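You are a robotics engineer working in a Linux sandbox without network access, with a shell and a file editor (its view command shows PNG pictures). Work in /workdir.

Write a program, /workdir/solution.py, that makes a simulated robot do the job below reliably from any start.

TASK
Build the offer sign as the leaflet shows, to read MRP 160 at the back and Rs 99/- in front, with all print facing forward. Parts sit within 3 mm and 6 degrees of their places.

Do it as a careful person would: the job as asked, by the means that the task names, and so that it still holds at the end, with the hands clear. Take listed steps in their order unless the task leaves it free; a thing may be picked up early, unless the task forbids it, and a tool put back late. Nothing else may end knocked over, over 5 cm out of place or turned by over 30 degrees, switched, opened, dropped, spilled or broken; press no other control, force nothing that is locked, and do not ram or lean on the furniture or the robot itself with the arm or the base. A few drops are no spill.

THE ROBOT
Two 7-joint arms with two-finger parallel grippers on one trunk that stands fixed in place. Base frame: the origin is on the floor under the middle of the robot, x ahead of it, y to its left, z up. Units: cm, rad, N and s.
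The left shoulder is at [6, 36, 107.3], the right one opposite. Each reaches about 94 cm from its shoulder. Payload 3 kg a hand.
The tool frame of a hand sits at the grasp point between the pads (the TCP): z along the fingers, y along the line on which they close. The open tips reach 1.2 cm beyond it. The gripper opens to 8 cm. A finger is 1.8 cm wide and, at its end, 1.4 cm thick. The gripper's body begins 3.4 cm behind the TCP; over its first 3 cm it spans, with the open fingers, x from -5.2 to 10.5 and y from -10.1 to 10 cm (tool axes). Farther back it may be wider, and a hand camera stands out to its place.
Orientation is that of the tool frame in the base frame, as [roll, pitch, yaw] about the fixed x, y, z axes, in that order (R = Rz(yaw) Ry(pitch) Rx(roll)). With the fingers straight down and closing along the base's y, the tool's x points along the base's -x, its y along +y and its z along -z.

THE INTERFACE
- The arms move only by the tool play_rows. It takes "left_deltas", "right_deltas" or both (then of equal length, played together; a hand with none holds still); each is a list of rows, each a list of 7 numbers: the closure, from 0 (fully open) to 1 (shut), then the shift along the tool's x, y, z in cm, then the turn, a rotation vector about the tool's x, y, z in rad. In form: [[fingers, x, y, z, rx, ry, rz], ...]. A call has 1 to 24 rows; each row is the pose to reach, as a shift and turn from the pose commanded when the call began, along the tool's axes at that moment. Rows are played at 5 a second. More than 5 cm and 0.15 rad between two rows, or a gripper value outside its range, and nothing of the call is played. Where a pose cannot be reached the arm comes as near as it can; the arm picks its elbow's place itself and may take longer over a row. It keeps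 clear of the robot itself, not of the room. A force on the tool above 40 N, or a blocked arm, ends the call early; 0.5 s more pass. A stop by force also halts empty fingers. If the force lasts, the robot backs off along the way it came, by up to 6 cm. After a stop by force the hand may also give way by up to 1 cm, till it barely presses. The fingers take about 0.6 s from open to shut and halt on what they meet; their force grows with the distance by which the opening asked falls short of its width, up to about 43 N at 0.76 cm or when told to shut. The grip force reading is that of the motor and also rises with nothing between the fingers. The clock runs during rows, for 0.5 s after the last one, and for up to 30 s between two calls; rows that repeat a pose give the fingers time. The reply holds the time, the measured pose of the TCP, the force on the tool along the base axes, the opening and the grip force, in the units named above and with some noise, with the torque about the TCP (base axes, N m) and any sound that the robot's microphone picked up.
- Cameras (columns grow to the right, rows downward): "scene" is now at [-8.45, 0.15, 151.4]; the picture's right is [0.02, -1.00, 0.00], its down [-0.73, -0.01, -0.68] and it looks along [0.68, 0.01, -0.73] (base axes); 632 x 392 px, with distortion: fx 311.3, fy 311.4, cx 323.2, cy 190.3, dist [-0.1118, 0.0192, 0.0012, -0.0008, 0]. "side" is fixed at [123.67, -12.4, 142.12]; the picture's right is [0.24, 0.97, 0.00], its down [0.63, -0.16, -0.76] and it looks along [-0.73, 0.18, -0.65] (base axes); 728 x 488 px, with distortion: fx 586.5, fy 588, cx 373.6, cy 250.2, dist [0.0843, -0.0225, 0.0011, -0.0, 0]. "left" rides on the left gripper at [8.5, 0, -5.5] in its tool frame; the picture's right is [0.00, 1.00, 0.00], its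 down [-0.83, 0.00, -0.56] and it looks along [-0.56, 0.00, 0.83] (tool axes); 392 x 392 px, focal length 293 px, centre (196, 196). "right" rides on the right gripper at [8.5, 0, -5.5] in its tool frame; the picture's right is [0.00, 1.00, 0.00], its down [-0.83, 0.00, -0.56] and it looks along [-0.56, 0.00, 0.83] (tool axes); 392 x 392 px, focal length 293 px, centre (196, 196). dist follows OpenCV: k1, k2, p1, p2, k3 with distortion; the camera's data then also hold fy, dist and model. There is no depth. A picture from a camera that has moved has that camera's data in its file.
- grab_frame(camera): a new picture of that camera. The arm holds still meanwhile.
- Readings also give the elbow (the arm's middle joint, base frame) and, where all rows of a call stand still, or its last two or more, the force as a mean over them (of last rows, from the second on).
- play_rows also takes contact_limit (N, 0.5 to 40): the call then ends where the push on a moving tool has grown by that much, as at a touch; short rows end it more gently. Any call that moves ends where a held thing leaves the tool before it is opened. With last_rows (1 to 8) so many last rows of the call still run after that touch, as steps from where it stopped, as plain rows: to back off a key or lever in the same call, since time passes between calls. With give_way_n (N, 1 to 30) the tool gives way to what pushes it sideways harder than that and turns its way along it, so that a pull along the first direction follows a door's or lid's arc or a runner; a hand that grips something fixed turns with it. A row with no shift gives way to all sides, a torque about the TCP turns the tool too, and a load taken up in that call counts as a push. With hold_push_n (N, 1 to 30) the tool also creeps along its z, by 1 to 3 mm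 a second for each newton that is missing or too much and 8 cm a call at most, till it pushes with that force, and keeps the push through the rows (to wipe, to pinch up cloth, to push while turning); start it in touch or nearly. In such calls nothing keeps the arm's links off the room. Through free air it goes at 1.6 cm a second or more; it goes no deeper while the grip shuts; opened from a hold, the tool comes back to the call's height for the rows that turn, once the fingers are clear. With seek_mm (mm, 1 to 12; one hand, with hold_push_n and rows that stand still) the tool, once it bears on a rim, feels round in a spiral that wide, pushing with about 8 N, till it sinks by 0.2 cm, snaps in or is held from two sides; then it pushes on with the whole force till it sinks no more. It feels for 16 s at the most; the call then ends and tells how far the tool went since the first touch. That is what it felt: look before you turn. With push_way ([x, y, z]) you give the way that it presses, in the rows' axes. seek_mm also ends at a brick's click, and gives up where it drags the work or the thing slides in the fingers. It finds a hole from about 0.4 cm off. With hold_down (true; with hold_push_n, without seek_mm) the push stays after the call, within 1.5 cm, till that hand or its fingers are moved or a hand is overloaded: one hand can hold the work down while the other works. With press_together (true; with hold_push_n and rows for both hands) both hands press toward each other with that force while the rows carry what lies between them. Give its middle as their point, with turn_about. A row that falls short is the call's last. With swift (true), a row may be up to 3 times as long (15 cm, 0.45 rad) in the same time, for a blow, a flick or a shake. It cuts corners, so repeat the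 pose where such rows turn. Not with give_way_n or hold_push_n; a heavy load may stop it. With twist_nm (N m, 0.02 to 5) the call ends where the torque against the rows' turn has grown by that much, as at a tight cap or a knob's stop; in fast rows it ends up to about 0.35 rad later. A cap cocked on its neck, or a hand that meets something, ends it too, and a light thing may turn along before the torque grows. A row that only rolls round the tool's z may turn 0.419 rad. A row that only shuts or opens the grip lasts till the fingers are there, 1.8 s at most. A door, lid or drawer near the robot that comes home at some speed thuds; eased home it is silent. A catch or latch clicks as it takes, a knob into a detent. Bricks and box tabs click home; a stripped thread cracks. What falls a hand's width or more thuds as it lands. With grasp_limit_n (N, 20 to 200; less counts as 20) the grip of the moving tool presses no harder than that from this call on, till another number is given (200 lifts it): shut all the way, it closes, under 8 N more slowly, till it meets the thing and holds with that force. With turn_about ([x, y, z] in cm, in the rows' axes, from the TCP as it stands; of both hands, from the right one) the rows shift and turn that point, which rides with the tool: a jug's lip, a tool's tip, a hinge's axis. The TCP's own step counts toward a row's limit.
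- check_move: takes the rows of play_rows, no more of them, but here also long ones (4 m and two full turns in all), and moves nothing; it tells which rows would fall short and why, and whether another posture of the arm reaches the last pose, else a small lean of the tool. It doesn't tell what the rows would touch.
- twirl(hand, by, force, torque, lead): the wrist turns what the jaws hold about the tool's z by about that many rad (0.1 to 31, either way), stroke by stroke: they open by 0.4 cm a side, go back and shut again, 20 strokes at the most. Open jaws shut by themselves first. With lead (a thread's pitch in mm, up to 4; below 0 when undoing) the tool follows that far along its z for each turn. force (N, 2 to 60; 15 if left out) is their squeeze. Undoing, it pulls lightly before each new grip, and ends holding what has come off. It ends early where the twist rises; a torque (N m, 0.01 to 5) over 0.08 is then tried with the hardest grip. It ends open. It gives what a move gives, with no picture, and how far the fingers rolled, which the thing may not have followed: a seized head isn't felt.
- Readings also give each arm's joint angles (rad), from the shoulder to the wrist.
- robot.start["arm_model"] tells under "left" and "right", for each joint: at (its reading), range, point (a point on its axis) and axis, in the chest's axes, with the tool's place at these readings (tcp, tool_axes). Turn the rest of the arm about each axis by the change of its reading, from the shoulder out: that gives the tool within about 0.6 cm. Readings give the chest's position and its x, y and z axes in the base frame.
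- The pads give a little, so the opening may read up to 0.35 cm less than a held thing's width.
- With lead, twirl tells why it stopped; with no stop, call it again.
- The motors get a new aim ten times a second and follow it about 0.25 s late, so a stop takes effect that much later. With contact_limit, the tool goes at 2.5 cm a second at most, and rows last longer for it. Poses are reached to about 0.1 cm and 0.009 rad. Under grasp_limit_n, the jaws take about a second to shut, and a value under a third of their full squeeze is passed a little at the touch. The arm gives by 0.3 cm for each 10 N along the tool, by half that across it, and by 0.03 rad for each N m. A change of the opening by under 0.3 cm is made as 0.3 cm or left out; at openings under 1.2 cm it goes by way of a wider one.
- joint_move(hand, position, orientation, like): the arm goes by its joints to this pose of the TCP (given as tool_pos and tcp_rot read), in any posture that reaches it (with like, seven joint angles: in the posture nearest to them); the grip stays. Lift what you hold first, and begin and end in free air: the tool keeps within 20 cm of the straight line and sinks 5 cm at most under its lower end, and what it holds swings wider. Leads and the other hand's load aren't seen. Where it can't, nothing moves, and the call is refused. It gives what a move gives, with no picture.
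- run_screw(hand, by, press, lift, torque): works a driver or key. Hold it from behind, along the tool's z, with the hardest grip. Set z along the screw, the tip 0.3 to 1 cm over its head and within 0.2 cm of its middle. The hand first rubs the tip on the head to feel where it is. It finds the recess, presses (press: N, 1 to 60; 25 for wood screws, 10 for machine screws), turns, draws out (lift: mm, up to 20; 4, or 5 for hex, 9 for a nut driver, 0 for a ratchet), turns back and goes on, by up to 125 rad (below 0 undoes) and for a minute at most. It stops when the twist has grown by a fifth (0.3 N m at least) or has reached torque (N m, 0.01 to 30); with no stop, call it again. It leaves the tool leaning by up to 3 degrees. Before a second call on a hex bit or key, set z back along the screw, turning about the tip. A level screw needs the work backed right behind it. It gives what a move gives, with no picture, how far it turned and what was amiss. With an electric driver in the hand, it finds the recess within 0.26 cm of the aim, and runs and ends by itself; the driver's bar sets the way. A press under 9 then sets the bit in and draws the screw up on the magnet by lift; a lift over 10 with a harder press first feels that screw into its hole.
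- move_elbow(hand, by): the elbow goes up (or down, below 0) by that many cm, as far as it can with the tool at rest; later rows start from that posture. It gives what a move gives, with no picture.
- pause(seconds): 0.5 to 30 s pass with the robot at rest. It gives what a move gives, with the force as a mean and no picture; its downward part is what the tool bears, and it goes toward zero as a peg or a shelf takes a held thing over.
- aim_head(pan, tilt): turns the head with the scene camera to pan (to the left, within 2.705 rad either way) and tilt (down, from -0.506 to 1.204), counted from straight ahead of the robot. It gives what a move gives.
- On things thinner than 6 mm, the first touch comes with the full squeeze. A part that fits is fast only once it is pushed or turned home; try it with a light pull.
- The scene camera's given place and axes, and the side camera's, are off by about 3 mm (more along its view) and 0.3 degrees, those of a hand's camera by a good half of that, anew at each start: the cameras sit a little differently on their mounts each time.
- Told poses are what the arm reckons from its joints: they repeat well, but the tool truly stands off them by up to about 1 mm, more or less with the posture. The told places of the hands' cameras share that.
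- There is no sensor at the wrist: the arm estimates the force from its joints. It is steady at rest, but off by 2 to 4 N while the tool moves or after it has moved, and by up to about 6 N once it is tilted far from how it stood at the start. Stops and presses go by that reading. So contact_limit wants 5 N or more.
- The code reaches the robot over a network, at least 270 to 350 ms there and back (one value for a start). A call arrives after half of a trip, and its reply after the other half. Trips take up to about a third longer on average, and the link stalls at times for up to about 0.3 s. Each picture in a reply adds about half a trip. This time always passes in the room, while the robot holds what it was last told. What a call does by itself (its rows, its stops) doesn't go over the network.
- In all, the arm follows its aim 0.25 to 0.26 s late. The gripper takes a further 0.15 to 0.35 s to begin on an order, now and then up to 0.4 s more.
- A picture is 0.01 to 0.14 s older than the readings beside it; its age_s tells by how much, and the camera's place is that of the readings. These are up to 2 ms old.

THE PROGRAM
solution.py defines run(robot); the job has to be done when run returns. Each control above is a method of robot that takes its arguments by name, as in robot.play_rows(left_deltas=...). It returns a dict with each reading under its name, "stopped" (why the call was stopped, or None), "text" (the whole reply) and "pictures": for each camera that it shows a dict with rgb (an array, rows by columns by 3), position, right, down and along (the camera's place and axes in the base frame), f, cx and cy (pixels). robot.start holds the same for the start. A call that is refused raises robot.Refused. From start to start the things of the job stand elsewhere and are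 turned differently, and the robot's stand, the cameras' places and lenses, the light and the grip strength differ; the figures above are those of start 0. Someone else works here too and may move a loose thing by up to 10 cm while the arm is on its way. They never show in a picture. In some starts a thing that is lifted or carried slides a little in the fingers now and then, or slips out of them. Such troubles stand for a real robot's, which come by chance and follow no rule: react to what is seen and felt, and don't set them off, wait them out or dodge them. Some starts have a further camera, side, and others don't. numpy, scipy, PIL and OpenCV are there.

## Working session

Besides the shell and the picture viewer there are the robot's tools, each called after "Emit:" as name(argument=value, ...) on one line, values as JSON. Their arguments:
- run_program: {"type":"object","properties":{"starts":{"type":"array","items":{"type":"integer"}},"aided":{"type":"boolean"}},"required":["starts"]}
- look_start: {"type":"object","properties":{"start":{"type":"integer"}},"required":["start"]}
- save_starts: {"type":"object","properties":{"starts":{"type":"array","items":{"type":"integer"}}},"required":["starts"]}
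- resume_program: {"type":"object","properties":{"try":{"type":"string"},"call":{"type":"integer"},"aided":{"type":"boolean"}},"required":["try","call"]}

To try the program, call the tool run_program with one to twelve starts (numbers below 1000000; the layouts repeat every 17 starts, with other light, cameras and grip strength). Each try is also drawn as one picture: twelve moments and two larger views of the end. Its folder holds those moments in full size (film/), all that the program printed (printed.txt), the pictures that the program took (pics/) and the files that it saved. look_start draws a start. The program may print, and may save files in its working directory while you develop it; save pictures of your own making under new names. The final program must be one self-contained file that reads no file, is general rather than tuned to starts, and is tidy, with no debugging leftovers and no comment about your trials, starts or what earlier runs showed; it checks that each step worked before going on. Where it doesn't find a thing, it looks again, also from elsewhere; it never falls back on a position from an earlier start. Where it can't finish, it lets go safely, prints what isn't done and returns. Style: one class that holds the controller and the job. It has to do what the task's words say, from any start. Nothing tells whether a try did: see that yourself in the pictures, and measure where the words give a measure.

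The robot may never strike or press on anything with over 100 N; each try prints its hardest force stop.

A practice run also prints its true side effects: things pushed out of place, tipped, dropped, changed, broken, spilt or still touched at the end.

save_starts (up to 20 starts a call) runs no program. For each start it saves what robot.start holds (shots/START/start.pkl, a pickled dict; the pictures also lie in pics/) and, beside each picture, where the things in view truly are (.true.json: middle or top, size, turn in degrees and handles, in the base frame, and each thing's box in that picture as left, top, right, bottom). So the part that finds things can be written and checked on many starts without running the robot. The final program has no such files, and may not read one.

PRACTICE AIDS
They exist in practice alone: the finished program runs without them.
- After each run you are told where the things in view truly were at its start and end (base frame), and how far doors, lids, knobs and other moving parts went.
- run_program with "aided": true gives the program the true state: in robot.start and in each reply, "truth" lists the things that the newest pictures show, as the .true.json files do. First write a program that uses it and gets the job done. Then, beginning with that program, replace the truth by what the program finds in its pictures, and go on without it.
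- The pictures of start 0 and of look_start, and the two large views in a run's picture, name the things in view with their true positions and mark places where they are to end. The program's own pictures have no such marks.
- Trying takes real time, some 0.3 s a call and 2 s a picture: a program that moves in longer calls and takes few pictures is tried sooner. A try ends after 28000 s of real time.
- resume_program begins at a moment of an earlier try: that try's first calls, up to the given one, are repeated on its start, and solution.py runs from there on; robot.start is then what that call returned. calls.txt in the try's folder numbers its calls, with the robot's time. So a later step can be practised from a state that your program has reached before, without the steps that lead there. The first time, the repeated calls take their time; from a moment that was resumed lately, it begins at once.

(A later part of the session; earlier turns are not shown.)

```bash
cd /workdir && cat src/c_vision.py
```

```text
def colour_masks(rgb):
    """Pixels by colour, judged against the wood of the table in the same picture."""
    logs = np.log(cv2.GaussianBlur(rgb, (0, 0), 0.7) + 4)
    red, blue, level = logs[..., 0] - logs[..., 1], logs[..., 2] - logs[..., 1], logs[..., 1]
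    wood = (red > 0.03) & (red < 0.45) & (blue < -0.18) & (blue > -0.8) & (level > 3)
    for _ in range(2):
        if wood.sum() < 200:
            break
        red, blue, level = (plane - np.median(plane[wood]) for plane in (red, blue, level))
        wood = (np.abs(red) < 0.06) & (np.abs(blue) < 0.1)
    tint = red + 0.58 * blue
    grey = (np.abs(tint) < 0.14) & (blue > 0.16)
    bright = level - 2 * (blue - 0.35) > -0.1
    yellow = (blue < -0.45) & (tint < -0.3) & (red > -0.25) & (level > -1.2)
    masks = {"wood": (np.abs(tint) < 0.14) & (blue < 0.14), "grey": grey, "white": grey & bright,
             "slate": grey & ~bright, "yellow": yellow, "red": (red > 0.5) & (tint > 0.35),
             "green": (tint < -0.22) & (red < -0.15) & ~yellow}
    return {name: mask.astype(np.float32) for name, mask in masks.items()}


def picture_of(data, camera):
    """A picture free of distortion, with the camera's pose and the colour masks."""
    lens = np.array([[data["f"], 0, data["cx"] - 0.5], [0, data.get("fy", data["f"]), data["cy"] - 0.5], [0, 0, 1]])
    rgb = np.asarray(data["rgb"], np.float32)
    if data.get("dist") is not None:
        rgb = cv2.undistort(rgb, lens, np.array(data["dist"], float))
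    pose = frame(data["position"])
    pose[:3, :3] = Rotation.from_matrix(np.column_stack([data["right"], data["down"], data["along"]])).as_matrix()
    return SimpleNamespace(camera=camera, pose=pose, lens=lens, rgb=rgb, masks=colour_masks(rgb),
                           fingers=[], free=np.ones(rgb.shape[:2], np.float32))


def without(picture, boxes, grown):
    """The picture with the pixels that show these boxes left out of account."""
    free = picture.free.copy()
    for box, half in boxes:
        corners = project(picture, carry(box, CORNERS * (half + grown)))
        cv2.fillConvexPoly(free, cv2.convexHull(corners.round().astype(np.int32)), 0)
    return altered(picture, free=free)


def project(picture, points):
    local = carry(inverse(picture.pose), points) @ picture.lens.T
    return local[..., :2] / np.maximum(local[..., 2:], 0.5)


def sample(image, pixels):
    pixels = np.asarray(pixels, np.float32)
    return cv2.remap(image, pixels[..., 0], pixels[..., 1], cv2.INTER_LINEAR, borderMode=cv2.BORDER_REPLICATE)


def in_frame(picture, pixels, border=3):
    return ((pixels > border) & (pixels < np.array(picture.rgb.shape[1::-1]) - 1 - border)).all(-1)


def hidden(eye, points, boxes, grown=0.0):
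    """Which points lie behind one of the boxes, seen from the eye."""
    result = np.zeros(points.shape[:-1], bool)
    for pose, half in boxes:
        start = carry(inverse(pose), eye)
        rays = (points - eye) @ pose[:3, :3] + 1e-9
        first, second = (-half - grown - start) / rays, (half + grown - start) / rays
        enter, leave = np.minimum(first, second).max(-1), np.maximum(first, second).min(-1)
        result |= (enter < leave) & (enter < 1) & (leave > 0)
    return result


# The map of the work area: its corner, its cell and its number of cells along x and y.
MAP_CORNER, MAP_CELL, MAP_SIZE = np.array([16.0, -36.0]), 0.25, (352, 352)


def map_warp(picture, height):
    """Homography from the map's cells at this height to the pixels of a picture."""
    cells = np.array([[MAP_CELL, 0, MAP_CORNER[0]], [0, MAP_CELL, MAP_CORNER[1]], [0, 0, height], [0, 0, 1]])
    return picture.lens @ inverse(picture.pose)[:3] @ cells


def votes(pictures, colour, height):
    """For each map cell at this height: the share of pictures that show the colour there, and how many see it."""
    shown, seen = np.zeros(MAP_SIZE[::-1], np.float32), np.zeros(MAP_SIZE[::-1], np.float32)
    columns, rows = np.arange(MAP_SIZE[0]), np.arange(MAP_SIZE[1])[:, None]
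    for picture in pictures:
        warp = map_warp(picture, height)
        ahead = warp[2, 0] * columns + warp[2, 1] * rows + warp[2, 2] > 1
        for total, image in ((shown, picture.masks[colour] * picture.free), (seen, picture.free)):
            total += ahead * cv2.warpPerspective(image, warp, MAP_SIZE, flags=cv2.INTER_LINEAR | cv2.WARP_INVERSE_MAP)
    return shown / np.maximum(seen, 0.5), seen


def table_height(pictures):
    """The height at which the pictures agree best on where the wood is."""
    heights, disagreement = np.arange(60.0, 90.0, 0.5), []
    for height in heights:
        share, seen = votes(pictures, "wood", height)
        weight = np.maximum(seen - 1, 0)
        disagreement.append((share * (1 - share) * weight).sum() / (share * weight).sum())
    return float(heights[np.argmin(disagreement)])


def stencil(yaw, filled, empty, reach):
    """Filter that gives the mean over the filled rectangles (x1, y1, x2, y2) less that over the empty ones."""
    steps = np.arange(-round(reach / MAP_CELL), round(reach / MAP_CELL) + 1) * MAP_CELL
    x = np.cos(yaw) * steps + np.sin(yaw) * steps[:, None]
    y = np.cos(yaw) * steps[:, None] - np.sin(yaw) * steps
    kernel = np.zeros(x.shape)
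    for rectangles, sign in ((filled, 1), (empty, -1)):
        for x1, y1, x2, y2 in rectangles:
            cover = np.clip(np.minimum(np.minimum(x - x1, x2 - x), np.minimum(y - y1, y2 - y)) / MAP_CELL + 0.5, 0, 1)
            kernel += sign * cover / cover.sum() / len(rectangles)
    return kernel.astype(np.float32)


def top_stencil(half_x, half_y, gap=0.15, rim=0.6):
    """Filled and empty rectangles for a flat top that stands free."""
    x, y = half_x + gap, half_y + gap
    return ([(gap - half_x, gap - half_y, half_x - gap, half_y - gap)],
            [(-x, y, x, y + rim), (-x, -y - rim, x, -y), (x, -y, x + rim, y), (-x - rim, -y, -x, y)])


def search(layers, yaws, least, spacing, most, allowed=True):
    """Best places (score, x, y, yaw) for layers of (map, filled, empty), at least the spacing apart."""
    best, turn = np.full(MAP_SIZE[::-1], -9.0), np.zeros(MAP_SIZE[::-1])
    for yaw in yaws:
        score = np.mean([cv2.filter2D(plane, -1, stencil(yaw, filled, empty, 1.42 * np.abs(filled + empty).max()),
                                      borderType=cv2.BORDER_CONSTANT) for plane, filled, empty in layers], 0)
        turn[score > best] = yaw
        best = np.maximum(best, score)
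    found, best = [], np.where(allowed, best, -9.0)
    while len(found) < most and best.max() > least:
        row, column = np.unravel_index(best.argmax(), best.shape)
        found.append((best[row, column], *(MAP_CORNER + MAP_CELL * np.array([column, row])), turn[row, column]))
        cv2.circle(best, (int(column), int(row)), round(spacing / MAP_CELL), -9.0, -1)
    return found


def solid(pictures, colour, height):
    """Map of the cells that nearly all pictures show in this colour."""
    share, seen = votes(pictures, colour, height)
    return (np.clip((share - 0.45) / 0.45, 0, 1) * (seen > 1.5)).astype(np.float32)


def outline(item, picture, others):
    """The visible edge points of a thing: where they are, their pixels, the normals there and their weights."""
    edges, eye = item.shape.edges, carry(inverse(item.pose), picture.pose[:3, 3])
    sight = unit(eye - edges[:, :3])
    facing = np.column_stack([(edges[:, 3:6] * sight).sum(1), (edges[:, 6:9] * sight).sum(1)]) > 0
    tangent, middle = unit(np.cross(edges[:, 3:6], edges[:, 6:9])), unit(edges[:, 3:6] + edges[:, 6:9])
    aside = unit(np.cross(tangent, sight))
    aside *= np.sign((aside * middle).sum(1, keepdims=True))
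    crease = facing.all(1)
    local = edges[:, :3] + edges[:, 9:10] * np.where(crease[:, None], middle, aside)
    weights = np.where(crease, edges[:, 10], 1.0)
    points = carry(item.pose, local)
    pixels = project(picture, points)
    keep = facing.any(1) & (weights > 0) & in_frame(picture, pixels) & (np.abs((tangent * sight).sum(1)) < 0.97)
    keep[keep] = ~(hidden(eye, local[keep], item.shape.boxes, -0.25)
                   | hidden(picture.pose[:3, 3], points[keep], picture.fingers)
                   | hidden(picture.pose[:3, 3], points[keep], others, 0.05))
    run = unit(project(picture, points[keep] + 0.01 * tangent[keep] @ item.pose[:3, :3].T) - pixels[keep])
    return points[keep], pixels[keep], run[:, ::-1] * (1, -1), weights[keep]


def in_sight(item, pictures, others):
    """How many points of a thing's outline the pictures show."""
    return sum(outline(item, picture, others)[3].sum() for picture in pictures)


def edge_terms(item, pictures, others, pivot, reach):
    """Edge strength across each outline point, and the pixels it moves by per twist of the pivot or the camera."""
    offsets, terms = np.arange(-reach, reach + 0.25, 0.5), []
    for index, picture in enumerate(pictures):
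        points, pixels, normals, weights = outline(item, picture, others)
        if len(points) < 4:
            continue
        line = pixels[:, None] + np.arange(-reach - 1, reach + 1.25, 0.5)[:, None] * normals[:, None]
        run = normals[:, None, ::-1] * (1, -1)
        colours = np.mean([sample(picture.rgb, line + step * run) for step in (-1.5, -0.5, 0.5, 1.5)], 0)
        change = length(colours[:, 4:] + colours[:, 3:-1] - colours[:, 1:-3] - colours[:, :-4]) / 2
        strength = change / (length(colours[:, 2:-2]).mean(1, keepdims=True) + 60)
        local = carry(inverse(picture.pose), points)
        scale = picture.lens[0, 0] / local[:, 2:]
        slope = scale * np.column_stack([normals, -(normals * local[:, :2]).sum(1) / local[:, 2]])
        turned = slope @ picture.pose[:3, :3].T @ pivot[:3, :3]
        terms.append((strength, np.hstack([turned, np.cross(carry(inverse(pivot), points), turned)]),
                      -np.hstack([slope, np.cross(local, slope)]), weights, scale[:, 0], np.full(len(points), index)))
    if not terms:
        return None
    names = ("strength", "by_thing", "by_camera", "weights", "scale", "picture")
    return SimpleNamespace(offsets=offsets, **{name: np.concatenate(part) for name, part in zip(names, zip(*terms))})


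def nearest_edges(terms, width):
    """Offset of the likeliest edge from each outline point, and the weight of that measurement."""
    strength = terms.strength
    inner = strength[:, 1:-1]
    peaks = (inner >= strength[:, :-2]) & (inner > strength[:, 2:]) & (inner > 0.035)
    merit = peaks * np.sqrt(inner) * np.exp(-0.5 * (terms.offsets[1:-1] / width) ** 2)
    rows, best = np.arange(len(inner)), merit.argmax(1) + 1
    before, at, after = strength[rows, best - 1], strength[rows, best], strength[rows, best + 1]
    offsets = terms.offsets[best] + 0.25 * np.clip((after - before) / np.maximum(2 * at - before - after, 1e-6), -1, 1)
    spread = 0.5 + 0.015 * terms.scale
    weights = (merit.max(1) > 0) * terms.weights * np.minimum(at / 0.15, 1) / (1 + (offsets / width) ** 2) ** 2
    return offsets, weights / spread ** 2


def twisted(pose, pivot, twist):
    return pivot @ frame(twist[:3], twist[3:]) @ inverse(pivot) @ pose


def align(item, pictures, others, spread, pivot=None):
    """Fit a thing's pose to the edges in the pictures, within the spread of a twist about the pivot.

    Returns the share of its outline that then lies on edges; 0 if too little of it shows."""
    start, spread = item.pose, np.array(spread, float)
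    pivot = frame(start[:3, 3]) if pivot is None else pivot
    terms = edge_terms(item, pictures, others, pivot, 1)
    if terms is None:
        return 0.0
    reach = int(np.clip(2.5 * np.percentile(length(terms.by_thing * spread), 90), 3, 24))
    terms = edge_terms(item, pictures, others, pivot, reach)
    merit = np.sqrt(np.minimum(terms.strength, 0.4)) * terms.weights[:, None]
    some = np.arange(0, len(merit), len(merit) // 400 + 1)
    random, twist = np.random.default_rng(0), np.zeros(6)
    for scatter in (1.2, 0.5, 0.25, 0.1):
        tries = np.vstack([twist, twist + scatter * spread * random.normal(size=(1500, 6))])
        columns = np.clip(np.rint(2 * (tries @ terms.by_thing[some].T + reach)), 0, 4 * reach).astype(int)
        twist = tries[np.argmax(merit[some, columns].mean(1) - 0.003 * ((tries / spread) ** 2).sum(1))]
    for width in (2.0, 1.5, 1.0, 1.0, 1.0):
        item.pose = twisted(start, pivot, twist)
        terms = edge_terms(item, pictures, others, pivot, 4)
        if terms is None:
            return 0.0
        offsets, weights = nearest_edges(terms, width)
        weighted = terms.by_thing.T * weights / 4
        twist = twist + np.linalg.solve(weighted @ terms.by_thing + np.diag(spread ** -2),
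                                        weighted @ offsets - twist / spread ** 2)
    item.pose = twisted(start, pivot, twist)
    on_edge = (weights > 0) & (np.abs(offsets) < 0.8 + 0.03 * terms.scale)
    return float((on_edge * terms.weights).sum() / max(terms.weights.sum(), 12))


def leeway(part):
    """How far a fit may shift and turn a part: one that rests flat can only slide."""
    reach = (np.abs(part.pose[:2, :3]) * part.shape.half).max()
    if np.abs(part.pose[2, :3]).max() < 0.9995:
        return 0.15, 0.15, 0.15, *[0.1 / part.shape.half.max()] * 3
    return 0.15, 0.15, 0.02, 0.002, 0.002, 0.1 / reach if reach > 1 else 0.001


def coloured(part, pictures, others):
    """Whether a part shows its colour where it can be seen. A post mirrors its surroundings, but for its bright tip."""
    if part.kind != "post":
        local = np.array(list(itertools.product((-0.5, 0.5), (-0.5, 0.5), np.linspace(-0.85, 0.85, 8)))) * part.shape.half
    elif abs(part.pose[2, 2]) > 0.9:
        local = 0.15 * spokes(8) + 4.75 * np.sign(part.pose[2, 2]) * UP
    else:
        return True
    points, shown = carry(part.pose, local), []
    for picture in pictures:
        pixels = project(picture, points)
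        clear = in_frame(picture, pixels) & ~hidden(picture.pose[:3, 3], points, others + picture.fingers, 0.15)
        shown += list(sample(picture.masks["white" if part.kind == "post" else part.colour], pixels[None])[0][clear])
    return len(shown) > 0 and np.mean(shown) > 0.4


def calibrate(things, pictures, rise=None):
    """Fit the hand cameras' mounts, the table's height and the things that stand on it together.

    Moves the pictures and the things, and returns the correction of each mount and the rise of the table,
    which may be given."""
    count = 13 + 3 * len(things)
    prior = np.array([0.2] * 3 + [0.003] * 3)
    prior = np.concatenate([prior, prior, [3.0 if rise is None else 0.02], np.tile([3.0, 3.0, 1.0], len(things))]) ** -2
    mounts, total, wanted = {hand: np.eye(4) for hand in HANDS}, np.zeros(count), np.eye(count)[12] * (rise or 0.0)
    sides = np.array([HANDS.index(picture.camera) for picture in pictures])
    for width in (3.0, 3.0, 2.0, 2.0, 1.5, 1.0, 1.0, 1.0):
        normal, pull = np.diag(prior), prior * (wanted - total)
        for index, item in enumerate(things):
< truncated lines 281-323 >
...v2.findNonZero(sure)), 1)
    return [ndimage.distance_transform_edt(np.pad(plane, 1))[1:-1, 1:-1] * MAP_CELL for plane in (top, bare & top)]


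def beside_wood(bare):
    """The cells on which a part may stand on the table itself, and not on some tray."""
    return ndimage.distance_transform_edt(bare == 0) * MAP_CELL < 3.0


def gap_between(first, second):
    """Least gap between two lists of boxes."""
    pairs = [(*a, *b) for a in first for b in second]
    return box_gaps(*(np.array(column) for column in zip(*pairs))).min() if pairs else np.inf


def find_base(pictures, table, others, before):
    """The base, where it was before or wherever its two steps show; or None."""
    fits = [(align(before, pictures, others, (0.2, 0.2, 0.05, 0.001, 0.001, 0.02)), before)] if before else [(0, None)]
    if fits[0][0] < 0.6:
        upper = [[(x1, y1 + 2.375, x2, y2 + 2.375) for x1, y1, x2, y2 in rectangles]
                 for rectangles in top_stencil(10, 3.525, 0.4, 1.2)]
        layers = [(solid(pictures, "slate", table + 5.8), *upper),
                  (solid(pictures, "slate", table + 2.0), *top_stencil(10, 5.9, 0.4, 1.2))]
        places = search(layers, np.radians(np.arange(0, 360, 5)), 0.3, 8.0, 2)
        for (_, x, y, yaw), turn in itertools.product(places, (0, np.pi)):
            base = thing("base", upright(x, y, table + 2.9, yaw + turn))
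            fits.append((align(base, pictures, others, (0.5, 0.5, 0.8, 0.002, 0.002, 0.04)), base))
    quality, base = max(fits, key=lambda fit: fit[0])
    return base if quality > 0.3 else None


def find_leaflet(pictures, table, inside, bare, others, before):
    """The leaflet, by the white foot of its board and by the board's outline; near where it was before, if known."""
    covered = np.where(bare > 0, -1, inside > 0).astype(np.float32)
    around = [(-20.5, -2.5, 20.5, -0.3)] * 2 + [(-23.5, 0, -21.3, 6), (21.3, 0, 23.5, 6)]
    layers = [(covered, [(-20.7, 0.3, 20.7, 2.5), (-20.7, 2.5, 20.7, 16)], around),
              (votes(pictures, "white", table + 1.0)[0], [(-20.7, 0.3, 20.7, 1.2)], [])]
    allowed = length(map_places() - carry(before.pose, (0, -9.65, 0))[:2]) < 12 if before else True
    fits = [(1.8, before)]
    for score, x, y, yaw in search(layers, np.radians(np.arange(0, 360, 2)), 0.6, 10.0, 4, allowed):
        leaflet = thing("leaflet", upright(x, y, table + 13.25, yaw) @ frame((0, 9.65, 0)))
        fits.append((score + 1.5 * align(leaflet, pictures, others, (0.5, 0.4, 0.1, 0.002, 0.002, 0.02)), leaflet))
        trace("candidate", leaflet, score, fits[-1][0])
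    return max(fits, key=lambda fit: fit[0])[1]


def find_parts(pictures, kind, colour, rests, floors, allowed, known):
    """Parts of one kind and colour that rest in one of these attitudes on one of these heights, best first."""
    places = []
    for rest, floor in itertools.product(rests, floors):
        half = np.abs(rest[:3, :3]) @ SHAPES[kind].half
        layer = (solid(pictures, colour, floor + max(2 * half[2] - 0.4 * (half[2] < 0.7), 0)), *top_stencil(*half[:2]))
        yaws = np.arange(0, np.pi, min(0.13, 0.3 / half[:2].max())) if half[0] != half[1] else [0.0]
        places += [(score, upright(x, y, floor + half[2], yaw) @ rest, half[:2].max())
                   for score, x, y, yaw in search([layer], yaws, 0.35, 1.5 * half[:2].min(), 10, allowed)]
    found = []
    for score, pose, reach in sorted(places, key=lambda place: -place[0]):
        part = thing(kind, pose, colour)
        if gap_between(boxes_of([part]), boxes_of(known + found)) < -0.4:
            continue
        slide = 0.4 if reach > 4 else 0.2
        quality = align(part, pictures, boxes_of(known + found), (slide, slide, 0.05, 0.002, 0.002, 0.2 / reach))
        trace("candidate", part, score, quality)
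        if quality > 0.3 if reach < 1 else score + quality > 1.1 if kind == "post" else min(quality, score + quality - 0.7) > 0.6:
            found.append(part)
    return found


def fall_map(inside, bare, things):
    """How high above each cell a fallen part may lie: on what was bare wood, or on and among the things."""
    ceiling = 3.5 * (bare > 1.0)
    for item in things:
        near = point_gaps(np.insert(map_places(), 2, item.pose[2, 3], -1), boxes_of([item])).min(-1) < 2.5
        ceiling = np.maximum(ceiling, near * (12.0 if item.kind == "base" else 5.0))
    return ceiling * (inside > 0.5)


def colour_lumps(pictures, colour, table, ceiling, known):
    """The places that show this colour from all sides and lie in no known box, as points, the largest first."""
    heights = table + np.arange(0.6, 12, 0.6)
    volume = np.array([solid(pictures, colour, height) * (height < table + ceiling) for height in heights]) > 0.5
    cells = np.argwhere(volume)
    points = np.column_stack([MAP_CORNER + MAP_CELL * cells[:, :0:-1], heights[cells[:, 0]]])
    volume[tuple(cells[point_gaps(points, known).min(1) < 0.4].T)] = False
    numbers = ndimage.label(volume, np.ones((3, 3, 3)))[0][tuple(cells.T)]
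    lumps = [points[numbers == number] for number in np.unique(numbers[numbers > 0])]
    return sorted((lump for lump in lumps if len(lump) > 60), key=len, reverse=True)[:3]


def fit_silhouette(pictures, kind, colour, lump, table, solids):
    """Poses of any attitude at a lump that cover the colour in all pictures, with their scores, best first."""
    half, random, centre = SHAPES[kind].half, np.random.default_rng(0), lump.mean(0)
    eyes, rays, shown = [], [], []
    for picture in pictures:
        points = centre + random.uniform(-1, 1, (700, 2)) @ picture.pose[:3, :2].T * (1.3 * half.max() + 1.5)
        pixels, eye = project(picture, points), picture.pose[:3, 3]
        keep = in_frame(picture, pixels) & (sample(picture.free, pixels[None])[0] > 0.5) & ~hidden(eye, points, solids)
        eyes += [eye] * keep.sum()
        rays += list(points[keep] - eye)
        shown += list(sample(picture.masks[colour], pixels[None])[0][keep] > 0.5)
    eyes, rays = np.array(eyes, np.float32).reshape(-1, 3), np.array(rays, np.float32).reshape(-1, 3)
    main = np.linalg.eigh(np.cov(lump.T))[1][:, np.argsort(np.argsort(half))]
    along = Rotation.from_matrix(main * np.linalg.det(main))
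    turns, places = Rotation.concatenate([along] * 20 + [Rotation.random(20, random)]), np.tile(centre, (40, 1))
    for scatter in (1.0, 1.0, 0.7, 0.7, 0.5, 0.5, 0.3, 0.3, 0.2, 0.1, 0.05):
        noise = scatter * random.normal(size=(6, 40, 6)) * (np.arange(6) > 0)[:, None, None]
        levers = np.hypot(np.roll(half, 1), np.roll(half, 2))
        turns = Rotation.concatenate([turns * Rotation.from_rotvec(1.5 * step[:, 3:] / levers) for step in noise])
        places, axes = (places + 0.6 * noise[..., :3]).reshape(-1, 3), turns.as_matrix().astype(np.float32)
        places[:, 2] = np.maximum(places[:, 2], table + np.abs(axes[:, 2]) @ half - 0.2)
        slopes = 1 / (rays @ axes + 1e-9)
        middle, spread = (places[:, None].astype(np.float32) - eyes) @ axes * slopes, np.abs(slopes) * half
        hits = (middle - spread).max(2) < (middle + spread).min(2)
        gains = hits @ np.where(shown, 1.0, -1.0)
        best = np.argsort(-gains)[:40]
        turns, places, scores = turns[best], places[best], gains[best] / np.maximum(hits[best].sum(1), 20)
    return [(score, frame(place, turn)) for score, place, turn in zip(scores, places, turns.as_rotvec())]


def settled(part, floors):
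    """A part's pose laid flat on the floor on which it all but lies, else as it is."""
    pose = part.pose
    if part.kind == "post":
        pose = frame(pose[:3, 3], np.arctan2(pose[1, 2], pose[0, 2]) * UP) @ frame(turn=(0, np.arccos(pose[2, 2]), 0))
    rest = rest_of(pose)
    height = np.abs(rest[2, :3]) @ part.shape.half
    for floor in floors:
        flat = upright(*pose[:2, 3], floor + height, yaw_of(pose @ inverse(rest))) @ rest
        distance, angle = apart(flat, pose)
        if distance < 0.4 and angle < 0.25 / part.shape.half.max() + 0.04:
            return flat
    return pose


def find_flat(pictures, kind, colour, floors, ceiling, known):
    """Parts of one kind and colour, besides the known things, that rest on one of their faces."""
    rests, others = LYING[:1] if kind == "post" else STANDING + LYING[:3:2], boxes_of(known)
    found = find_parts(pictures, kind, colour, rests, floors[:1], ceiling > 0, known)
    if kind == "post":
        found += [altered(part, colour=colour) for tip in ("grey", "white")
                  for part in find_parts(pictures, kind, tip, STANDING, floors, ceiling > 0, known)]
    fits = [(align(part, pictures, others, leeway(part)), part) for part in found if coloured(part, pictures, others)]
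    found = []
    for quality, part in sorted(fits, key=lambda fit: -fit[0]):
        if quality > 0.6 and gap_between(boxes_of([part]), boxes_of(found)) > -0.4:
            found.append(part)
    return found


def find_tumbled(pictures, kind, colour, floors, ceiling, known):
    """Parts of one kind and colour, besides the known things, in any attitude, best first."""
    alike = boxes_of(item for item in known if item.colour == colour or item.kind == "leaflet"
                     or item.kind == "post" and colour == "white" or item.kind != "holder" and colour == "grey")
    pictures, others, found = [without(picture, alike, 0.3) for picture in pictures], boxes_of(known), []
    for picture in pictures if colour in ("white", "grey") else ():
        picture.free *= cv2.warpPerspective((ceiling > 0).astype(np.float32), map_warp(picture, floors[0]),
                                            picture.free.shape[::-1])
    for lump in colour_lumps(pictures, colour, floors[0], ceiling, others):
        fits = []
        for score, pose in fit_silhouette(pictures, kind, colour, lump, floors[0], others)[::8]:
            part = thing(kind, pose, colour)
            align(part, pictures, others, (0.2, 0.2, 0.2, *[0.25 / part.shape.half.max()] * 3))
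            part.pose = settled(part, floors)
            fits.append((align(part, pictures, others, leeway(part)), score, part))
        quality, score, part = max(fits, key=lambda fit: fit[0])
        trace("candidate", part, score, quality)
        if quality > 0.6 and score > 0.4 and all(gap_between(boxes_of([part]), boxes_of([item])) > -0.4
                                                 - 1.5 * (item.kind in ("base", "post")) for item in known):
            found.append((quality + score, part))
    return [part for _, part in sorted(found, key=lambda fit: -fit[0])]


def find_in(pictures, kind, colour, slots, known):
    """Parts of one kind and colour that stand in these places, if only part of the way in or leaning."""
    found, others = [], boxes_of(known)
    for slot in slots:
        home, fits = slot.owner.pose @ slot.pose, []
        if gap_between(boxes_of([thing(kind, home)]), boxes_of(item for item in known if item.kind == kind)) < -0.4:
            continue
        foot = home @ frame((0, 0, slot.depth / 2 - SHAPES[kind].half[2]))
        for rise, lean in itertools.product((0.0, 0.4 * slot.depth, 0.8 * slot.depth), (0.01, 0.07)):
            part = thing(kind, shifted(home, rise * UP), colour)
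            spread = (0.06, 0.06, 0.2, lean, lean / (4 if kind == "header" else 1), 0.001 if kind == "post" else 0.015)
            fits.append((align(part, pictures, others, spread, foot) - 0.03 * rise - 0.5 * lean, part))
        quality, part = max(fits, key=lambda fit: fit[0])
        trace("candidate", part, 0, quality)
        if quality > 0.6 and coloured(part, pictures, others):
            distance, angle = apart(part.pose, home)
            found.append(altered(part, pose=home) if distance < 0.25 and angle < 0.03 else part)
    return found


def find_holder(pictures, posts, table, others):
    """The holder under these posts, or None; with a single post it may lie to any side."""
    fits = []
    for post in posts:
        foot = post.pose[:2, 3]
        mates = [mate.pose[:2, 3] - foot for mate in posts if abs(length(mate.pose[:2, 3] - foot) - 4.8) < 0.6]
        for way in mates or spokes(16)[:, :2]:
            holder = thing("holder", upright(*(foot + 2.4 * unit(way)), table + 1.5, np.arctan2(-way[0], way[1])))
            spread = (0.1, 0.1, 0.05, 0.002, 0.002, 0.12)
            fits.append((align(holder, pictures, others, spread, post.pose), holder))
    quality, holder = max(fits, key=lambda fit: fit[0], default=(0, None))
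    return holder if quality > 0.6 else None


def print_template(label, x, z):
    """Ink of a print on a grid over the face."""
    ink = np.zeros(x.shape, np.float32)
    for x1, z1, x2, z2, width in PRINTS[label]:
        size = np.hypot(x2 - x1, z2 - z1)
        along = ((x - x1) * (x2 - x1) + (z - z1) * (z2 - z1)) / size
        across = ((x - x1) * (z2 - z1) - (z - z1) * (x2 - x1)) / size
        ink[(np.abs(across) < width / 2) & (np.abs(along - size / 2) < (size + width) / 2)] = 1
    return ink


def print_evidence(part, picture, others):
    """How well each (half turn, label) explains the face that this picture shows, and how well it shows."""
    labels, half = LABELS[part.kind, part.colour], part.shape.half
    x, z = np.meshgrid(np.arange(0.25 - half[0], half[0] - 0.22, 0.05), np.arange(0.3 - half[2], half[2] - 0.27, 0.05))
    face = np.stack([x, np.full(x.shape, -half[1]), z], -1)
    fits, clarity = np.zeros((len(HALF_TURNS), len(labels))), np.zeros(len(HALF_TURNS))
    for index, turn in enumerate(HALF_TURNS):
        pose = part.pose @ turn
        if unit(carry(inverse(pose), picture.pose[:3, 3]) + (0, half[1], 0))[1] > -0.2:
            continue
        points = carry(pose, face)
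        pixels = project(picture, points)
        shown = in_frame(picture, pixels) & ~hidden(picture.pose[:3, 3], points, others + picture.fingers, 0.1)
        if shown.mean() < (0.7 if part.kind == "block" else 0.4):
            continue
        across, down = (np.median((np.diff(pixels, axis=axis) / 0.05).reshape(-1, 2), 0) for axis in (1, 0))
        area = abs(across[0] * down[1] - across[1] * down[0])
        sharp_x, sharp_z = area / length(down), area / length(across)
        level = sample(picture.rgb[..., 1], pixels)[shown]
        plane = np.linalg.qr(np.column_stack([np.ones(len(level)), x[shown], z[shown]]))[0]
        ink = (level - plane @ (plane.T @ level)) / (level.mean() + 15) * (1 if part.colour in ("red", "green") else -1)
        for column, label in enumerate(labels):
            blurred = cv2.GaussianBlur(print_template(label, x, z), (0, 0), 15 / sharp_x, sigmaY=15 / sharp_z)
            models = np.array([np.roll(blurred, shift, (0, 1))[shown]
                               for shift in itertools.product((-3, -1, 1, 3), (-2, -1, 0, 1, 2))])
            models = unit(models - models @ plane @ plane.T)
            fits[index, column] = (models @ ink).max() / np.sqrt(ink @ ink + 0.05 ** 2 * len(ink))
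        clarity[index] = min(sharp_x, sharp_z) * shown.mean()
    return fits, clarity
```

```bash
cd /workdir && sed -n 276,328p src/c_vision.py; cat src/d_arm.py
```

```text
    mounts, total, wanted = {hand: np.eye(4) for hand in HANDS}, np.zeros(count), np.eye(count)[12] * (rise or 0.0)
    sides = np.array([HANDS.index(picture.camera) for picture in pictures])
    for width in (3.0, 3.0, 2.0, 2.0, 1.5, 1.0, 1.0, 1.0):
        normal, pull = np.diag(prior), prior * (wanted - total)
        for index, item in enumerate(things):
            others = boxes_of(other for other in things if other is not item)
            terms = edge_terms(item, pictures, others, frame(item.pose[:3, 3]), 7)
            if terms is None:
                continue
            offsets, weights = nearest_edges(terms, width)
            slopes = np.zeros((len(offsets), count))
            for side in (0, 1):
                slopes[:, 6 * side:6 * side + 6] = terms.by_camera * (sides[terms.picture] == side)[:, None]
            slopes[:, [13 + 3 * index, 14 + 3 * index, 12, 15 + 3 * index]] = terms.by_thing[:, [0, 1, 2, 5]]
            normal += slopes.T * weights / 30 @ slopes
            pull += slopes.T * weights / 30 @ offsets
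        step = np.linalg.solve(normal, pull)
        total += step
        for hand, twist in zip(HANDS, step[:12].reshape(2, 6)):
            change = frame(twist[:3], twist[3:])
            mounts[hand] = mounts[hand] @ change
            for picture in pictures:
                picture.pose = picture.pose @ change if picture.camera == hand else picture.pose
        for item, (x, y, yaw) in zip(things, step[13:].reshape(-1, 3)):
            item.pose = twisted(item.pose, frame(item.pose[:3, 3]), np.array([x, y, step[12], 0, 0, yaw]))
    return mounts, float(total[12])


def cells_of(points):
    return (np.asarray(points)[..., :2] - MAP_CORNER) / MAP_CELL


def map_places():
    return np.stack(np.meshgrid(*(np.arange(size) for size in MAP_SIZE)), -1) * MAP_CELL + MAP_CORNER


def map_value(plane, points):
    return ndimage.map_coordinates(plane, np.atleast_2d(cells_of(points)).T[::-1], order=0)


def table_maps(pictures, table):
    """How far each cell lies inside the table's outline, and from anything that is not bare wood."""
    share, seen = votes(pictures, "wood", table)
    bare = cv2.morphologyEx(((share > 0.3) & (seen > 0.9)).astype(np.uint8), cv2.MORPH_OPEN, np.ones((7, 7)))
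    sure = cv2.morphologyEx(((share > 0.7) & (seen > 1.5)).astype(np.uint8), cv2.MORPH_OPEN, np.ones((7, 7)))
    top = np.zeros_like(bare)
    if sure.any():
        cv2.fillConvexPoly(top, cv2.convexHull(cv2.findNonZero(sure)), 1)
    return [ndimage.distance_transform_edt(np.pad(plane, 1))[1:-1, 1:-1] * MAP_CELL for plane in (top, bare & top)]


def beside_wood(bare):
    """The cells on which a part may stand on the table itself, and not on some tray."""


CAMERA_PLACE, CAMERA_DIP = np.array([8.5, 0.0, -5.5]), np.radians(55.8)
CAMERA_MOUNT = frame(CAMERA_PLACE, (0, CAMERA_DIP - np.pi / 2, 0)) @ frame(turn=np.pi / 2 * UP)
CAMERA_AXIS = CAMERA_MOUNT[:3, 2]
HAND_BOXES = [span((-2.7, -10.1, -11.5), (2.7, 10.1, -3.4)), span((-5.2, -1.7, -8.3), (-2.7, 1.7, -4.3)),
              span((7.3, -2.1, -8.5), (10.7, 2.1, -4.8)), span((2.7, -2.1, -10.0), (8.0, 2.1, -6.3)),
              span((-5.5, -9.0, -17.0), (5.5, 9.0, -11.5)), span((-5.0, -5.0, -28.0), (5.0, 5.0, -17.0))]
LINK_RADIUS = 6.5
STANDING = [np.eye(4)]
LYING = [frame(turn=np.pi / 2 * np.array(axis)) for axis in ((0, 1, 0), (0, -1, 0), (1, 0, 0), (-1, 0, 0))]
RESTS = STANDING + LYING + [HALF_TURNS[1]]
PITCHES = {pitch: frame(turn=(0, np.radians(pitch), 0)) for pitch in range(-40, 61, 10)}
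# How open pads may stand off a part: by a roll and a yaw in degrees, and by a share of their travel.
SQUARE = [(0, 0, 0)]
SKEWED = [*itertools.product((-20, -10, 0, 10, 20), (-20, 0, 20), [0]),
          *itertools.product([0], (-60, -45, -30, -15, 15, 30, 45, 60), [0]),
          *itertools.product([0], (-45, -30, -15, 0, 15, 30, 45), (-1, -0.5, 0.5, 1))]


def pointing(position, yaw, pitch=0.0):
    """Tool pose with the fingers down, the camera towards yaw, and pitched about the line of closing."""
    return upright(*position, yaw) @ frame(turn=(np.pi, 0, 0)) @ frame(turn=(0, pitch, 0))


def viewing(eye, azimuth, dip):
    """Tool pose that puts the hand's camera at the eye, looking along the azimuth and down by the dip."""
    pose = pointing((0, 0, 0), azimuth + np.pi, dip - CAMERA_DIP)
    return shifted(pose, eye - pose[:3, :3] @ CAMERA_PLACE)


def forward(model, joints):
    """Tool poses, and each joint's point and axis, for rows of joint angles."""
    turn, shift = np.tile(np.eye(3), (len(joints), 1, 1)), np.tile(model.chest, (len(joints), 1))
    points, axes = [], []
    for point, axis, angles in zip(model.points, model.axes, (joints - model.at).T[:, :, None, None]):
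        points.append(turn @ point + shift)
        axes.append(turn @ axis)
        cross = np.cross(np.eye(3), axis)
        turn = turn @ (np.eye(3) + np.sin(angles) * cross + (1 - np.cos(angles)) * (cross @ cross))
        shift = points[-1] - turn @ point
    poses = np.tile(np.eye(4), (len(joints), 1, 1))
    poses[:, :3, :3], poses[:, :3, 3] = turn @ model.tool[:3, :3], turn @ model.tool[:3, 3] + shift
    return poses, np.stack(points, 1), np.stack(axes, 1)


def postures(model, poses, margin=0.18):
    """Joint angles with the elbow up for these tool poses, and their strain: infinite where out of reach."""
    way = poses[:, :3, 3] - model.chest - model.points[0]
    joints = np.tile([0.0, 0.3, 0.0, 2.0, 0.0, 0.9, 0.0], (len(poses), 1))
    joints[:, 0] = model.axes[0, 2] * np.arctan2(way[:, 1], way[:, 0])
    now, _, axes = forward(model, joints)
    joints[:, 6] = np.arctan2((np.cross(now[:, :3, 0], poses[:, :3, 0]) * axes[:, 6]).sum(1),
                              (now[:, :3, 0] * poses[:, :3, 0]).sum(1))
    free = [0, 1, 3, 4, 5, 6]
    for _ in range(16):
        now, points, axes = forward(model, joints)
        error = np.hstack([(poses - now)[:, :3, 3] / 30, turn_of(poses[:, :3, :3] @ now[:, :3, :3].transpose(0, 2, 1))])
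        slopes = np.concatenate([np.cross(axes, now[:, None, :3, 3] - points) / 30, axes], 2)[:, free]
        step = np.linalg.solve(slopes @ slopes.transpose(0, 2, 1) + 1e-3 * np.eye(6), slopes @ error[..., None])[..., 0]
        joints[:, free] += step / np.maximum(1, np.abs(step).max(1, keepdims=True) / 0.4)
        joints[:, 3] = np.maximum(joints[:, 3], 0.52 + margin / 3)
    low, high = model.limits.T
    middle = (low[6] + high[6]) / 2
    joints[:, 6] = (joints[:, 6] - middle + np.pi) % (2 * np.pi) + middle - np.pi
    spare = np.minimum(np.minimum(joints - low, high - joints).min(1), joints[:, 5])
    strain = 4 * np.maximum(0.5 - spare, 0) + 2 * np.maximum(0.9 - joints[:, 3], 0)
    return joints, np.where((length(error) < 0.003) & (spare > margin), strain, np.inf)


def link_points(model, joints):
    """Middles of the spheres that cover the arm from the elbow to the wrist."""
    points = forward(model, joints)[1]
    return points[:, 3, None] + np.linspace(0, 1, 7)[:, None] * (points[:, 4] - points[:, 3])[:, None]


def point_gaps(points, boxes):
    """Distance from each point to each box, along a new last axis."""
    poses, halves = (np.array(column) for column in zip(*boxes))
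    local = np.einsum("...kj,kji->...ki", points[..., None, :] - poses[:, :3, 3], poses[:, :3, :3])
    return length(np.maximum(np.abs(local) - halves, 0))


def swept_gaps(poses, moving, fixed, enough=2.5):
    """For each pose, the least gap between the boxes that it carries and the fixed boxes."""
    carried = poses[:, None] @ np.array([pose for pose, _ in moving])
    halves, (places, sizes) = np.array([half for _, half in moving]), (np.array(column) for column in zip(*fixed))
    row, box, other = np.nonzero(point_gaps(carried[..., :3, 3], fixed) < length(halves)[:, None] + enough)
    gaps = np.full(len(poses), float(enough))
    if len(row):
        np.minimum.at(gaps, row, box_gaps(carried[row, box], halves[box], places[other], sizes[other]))
    return gaps


def lean_and_yaw(pose):
    """An attitude as the lean of the fingers from straight down, and the yaw before that lean."""
    axis = np.cross(-UP, pose[:3, 2])
    lean = unit(axis) * np.arctan2(length(axis), -pose[2, 2])
    return lean, yaw_of(frame(turn=-lean) @ pose)


def sweep(first, last, yaw_change, step):
    """Poses on the straight line after the first pose, with this change of yaw on the way."""
    (lean, yaw), end_lean = lean_and_yaw(first), lean_and_yaw(last)[0]
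    way = last[:3, 3] - first[:3, 3]
    count = int(np.ceil(max(length(way) / step, (abs(yaw_change) + length(end_lean - lean)) / 0.13, 1e-3)))
    return [frame(first[:3, 3] + share * way, lean + share * (end_lean - lean))
            @ pointing((0, 0, 0), yaw + share * yaw_change) for share in np.arange(1, count + 1) / count]


def straight(first, last, step):
    distance, angle = apart(first, last)
    count = int(np.ceil(max(distance / step, angle / 0.13, 1e-3)))
    return [blend(first, last, share) for share in np.arange(1, count + 1) / count]


def grasps_of(part, skews):
    """Ways to hold a part where it rests: the tool's pose in the part's frame and the room between the pads,
    both before they close (approach, room) and once they have squared the part (grasp, width)."""
    half, axes = part.shape.half, part.pose[:3, :3].T
    if part.kind == "post":
        level = spokes(24) if abs(axes[2, 2]) > 0.8 else unit(np.cross(UP, axes[2])) * np.array([[1], [-1]])
        lines = [(unit(line - (line @ axes[2]) * axes[2]), 1.2, axes[2]) for line in level]
    else:
        lines = [(side * axes[index], 2 * half[index], axes[index - 1]) for index in range(3) for side in (1, -1)
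                 if abs(axes[index, 2]) < 0.6 and half[index] < 3.5]
    grasps = []
    for line, width, axis in lines:
        down = min((side * way for way in (axis, np.cross(line, axis)) for side in (1, -1)), key=lambda way: way[2])
        level = np.eye(4)
        level[:3, :3] = axes @ np.column_stack([np.cross(line, down), line, down])
        long, _, tall = np.maximum((np.abs(level[:3, :3]) * half[:, None]).max(0), half.min())
        shifts = (((2.6, 0.0), (0.0, 0.6), (long - 1.5, 3.0), (1.5 - long, 3.0)) if long > 8 else
                  ((0.0, 0.0), (long - 1.0, 0.6), (1.0 - long, 0.6)) if long > 2 else ((0.0, 0.0),))
        depths = (1.5, 0.9, 0.3) if tall > 3 else (0.9, 0.45, 0.0) if tall > 0.8 else (-0.2, -0.45)
        for skew, (shift, price), depth in itertools.product(skews, shifts, depths):
            roll, yaw = np.radians(skew[:2])
            room = width / np.cos(yaw) + 2.0 * abs(np.tan(yaw)) + 2.4 * abs(roll)
            if room > 6.8 or abs(yaw) > 0.6 and long < 3 * width or skew[2] and tall > 1.5:
                continue
            aside, square = skew[2] * (7.0 - room) / 2, level @ frame((shift, 0, depth - tall))
            skewed = square @ frame(turn=yaw * UP) @ frame((0, aside, 0), (roll, 0, 0))
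            cost = depths[0] - depth + price + 0.4 * width + 10 * abs(roll) + 5 * abs(yaw) + 0.5 * abs(aside)
            grasps += [SimpleNamespace(approach=skewed @ pose, room=round(room + 2 * abs(aside), 2), grasp=square @ pose,
                                       width=width, cost=cost + (pitch / 20) ** 2 + abs(pitch) / 30)
                       for pitch, pose in PITCHES.items()]
    return grasps


def slides_of(part):
    """Ways to slide a lying part with the shut finger tips: their poses, the direction, and whether they bear on it."""
    axes, half, centre = part.pose[:3, :3], part.shape.half, part.pose[:3, 3]
    long = axes[:, np.argmax(half * (np.abs(axes[2]) < 0.5))]
    yaw, top, pitches = np.arctan2(long[1], long[0]), np.abs(axes[2]) @ half, np.radians(range(-40, 41, 10))
    if part.kind != "post":
        poses = [pointing(centre + top * UP, yaw + turn, pitch) @ frame((0.9 * np.sign(pitch), 0, -1.2))
                 for turn in np.radians(range(0, 360, 15)) for pitch in pitches[1:-1]]
        return [(np.array(poses), way, True) for way in spokes(16, 8 * yaw / np.pi)
                if (np.abs(way @ axes) / half).max() * top < 1.8]
    ways, turns = spokes(4, 2 * yaw / np.pi), (-np.pi / 2, np.pi / 2)
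    poses = [pointing(centre, yaw + turn, pitch) @ frame((aside, along, -1.8)) for turn in turns
             for pitch in pitches[1:-1] for aside in (0, -0.5, 0.5) for along in (0, -2.5, 2.5, -4, 4)]
    slides = [(np.array(poses), way, True) for way in ways[::2]]
    for way, turn in zip(ways[3::-2], turns):
        poses = [pointing(centre - 0.8 * way - 0.15 * UP + along * long, yaw + side * turn, -side * pitch)
                 @ frame((-0.9 * side, 0, -1.2)) for side in (1, -1) for pitch in pitches[4:] for along in (0, -1.2, 1.2)]
        slides.append((np.array(poses), way, False))
    return slides


def way_back(part, tool):
    """The steepest direction in which open fingers can leave a part."""
    line = tool[:3, 1] if part.kind == "post" else part.pose[:3, np.argmax(np.abs(tool[:3, 1] @ part.pose[:3, :3]))]
    return unit(UP - line[2] * line)


def between_pads(part, pose):
    """A part's pose in the tool frame once the pads have squared it, and its width between them."""
    line = pose[1, :3]
    if part.kind == "post":
        normal, width = unit(line * (1, 1, 0)), 1.2
    else:
        index = np.argmax(np.abs(line))
        normal, width = np.eye(3)[index] * np.sign(line[index]), 2 * part.shape.half[index]
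    axis = np.cross(pose[:3, :3] @ normal, (0, 1, 0))
    square = frame(turn=unit(axis) * np.arcsin(length(axis))) @ pose
    square[1, 3] = 0
    return square, width


def rest_of(pose):
    """The attitude of resting on the face that is lowest in this pose."""
    index = np.argmax(np.abs(pose[2, :3]))
    return min(RESTS, key=lambda rest: -rest[2, index] * pose[2, index])
```

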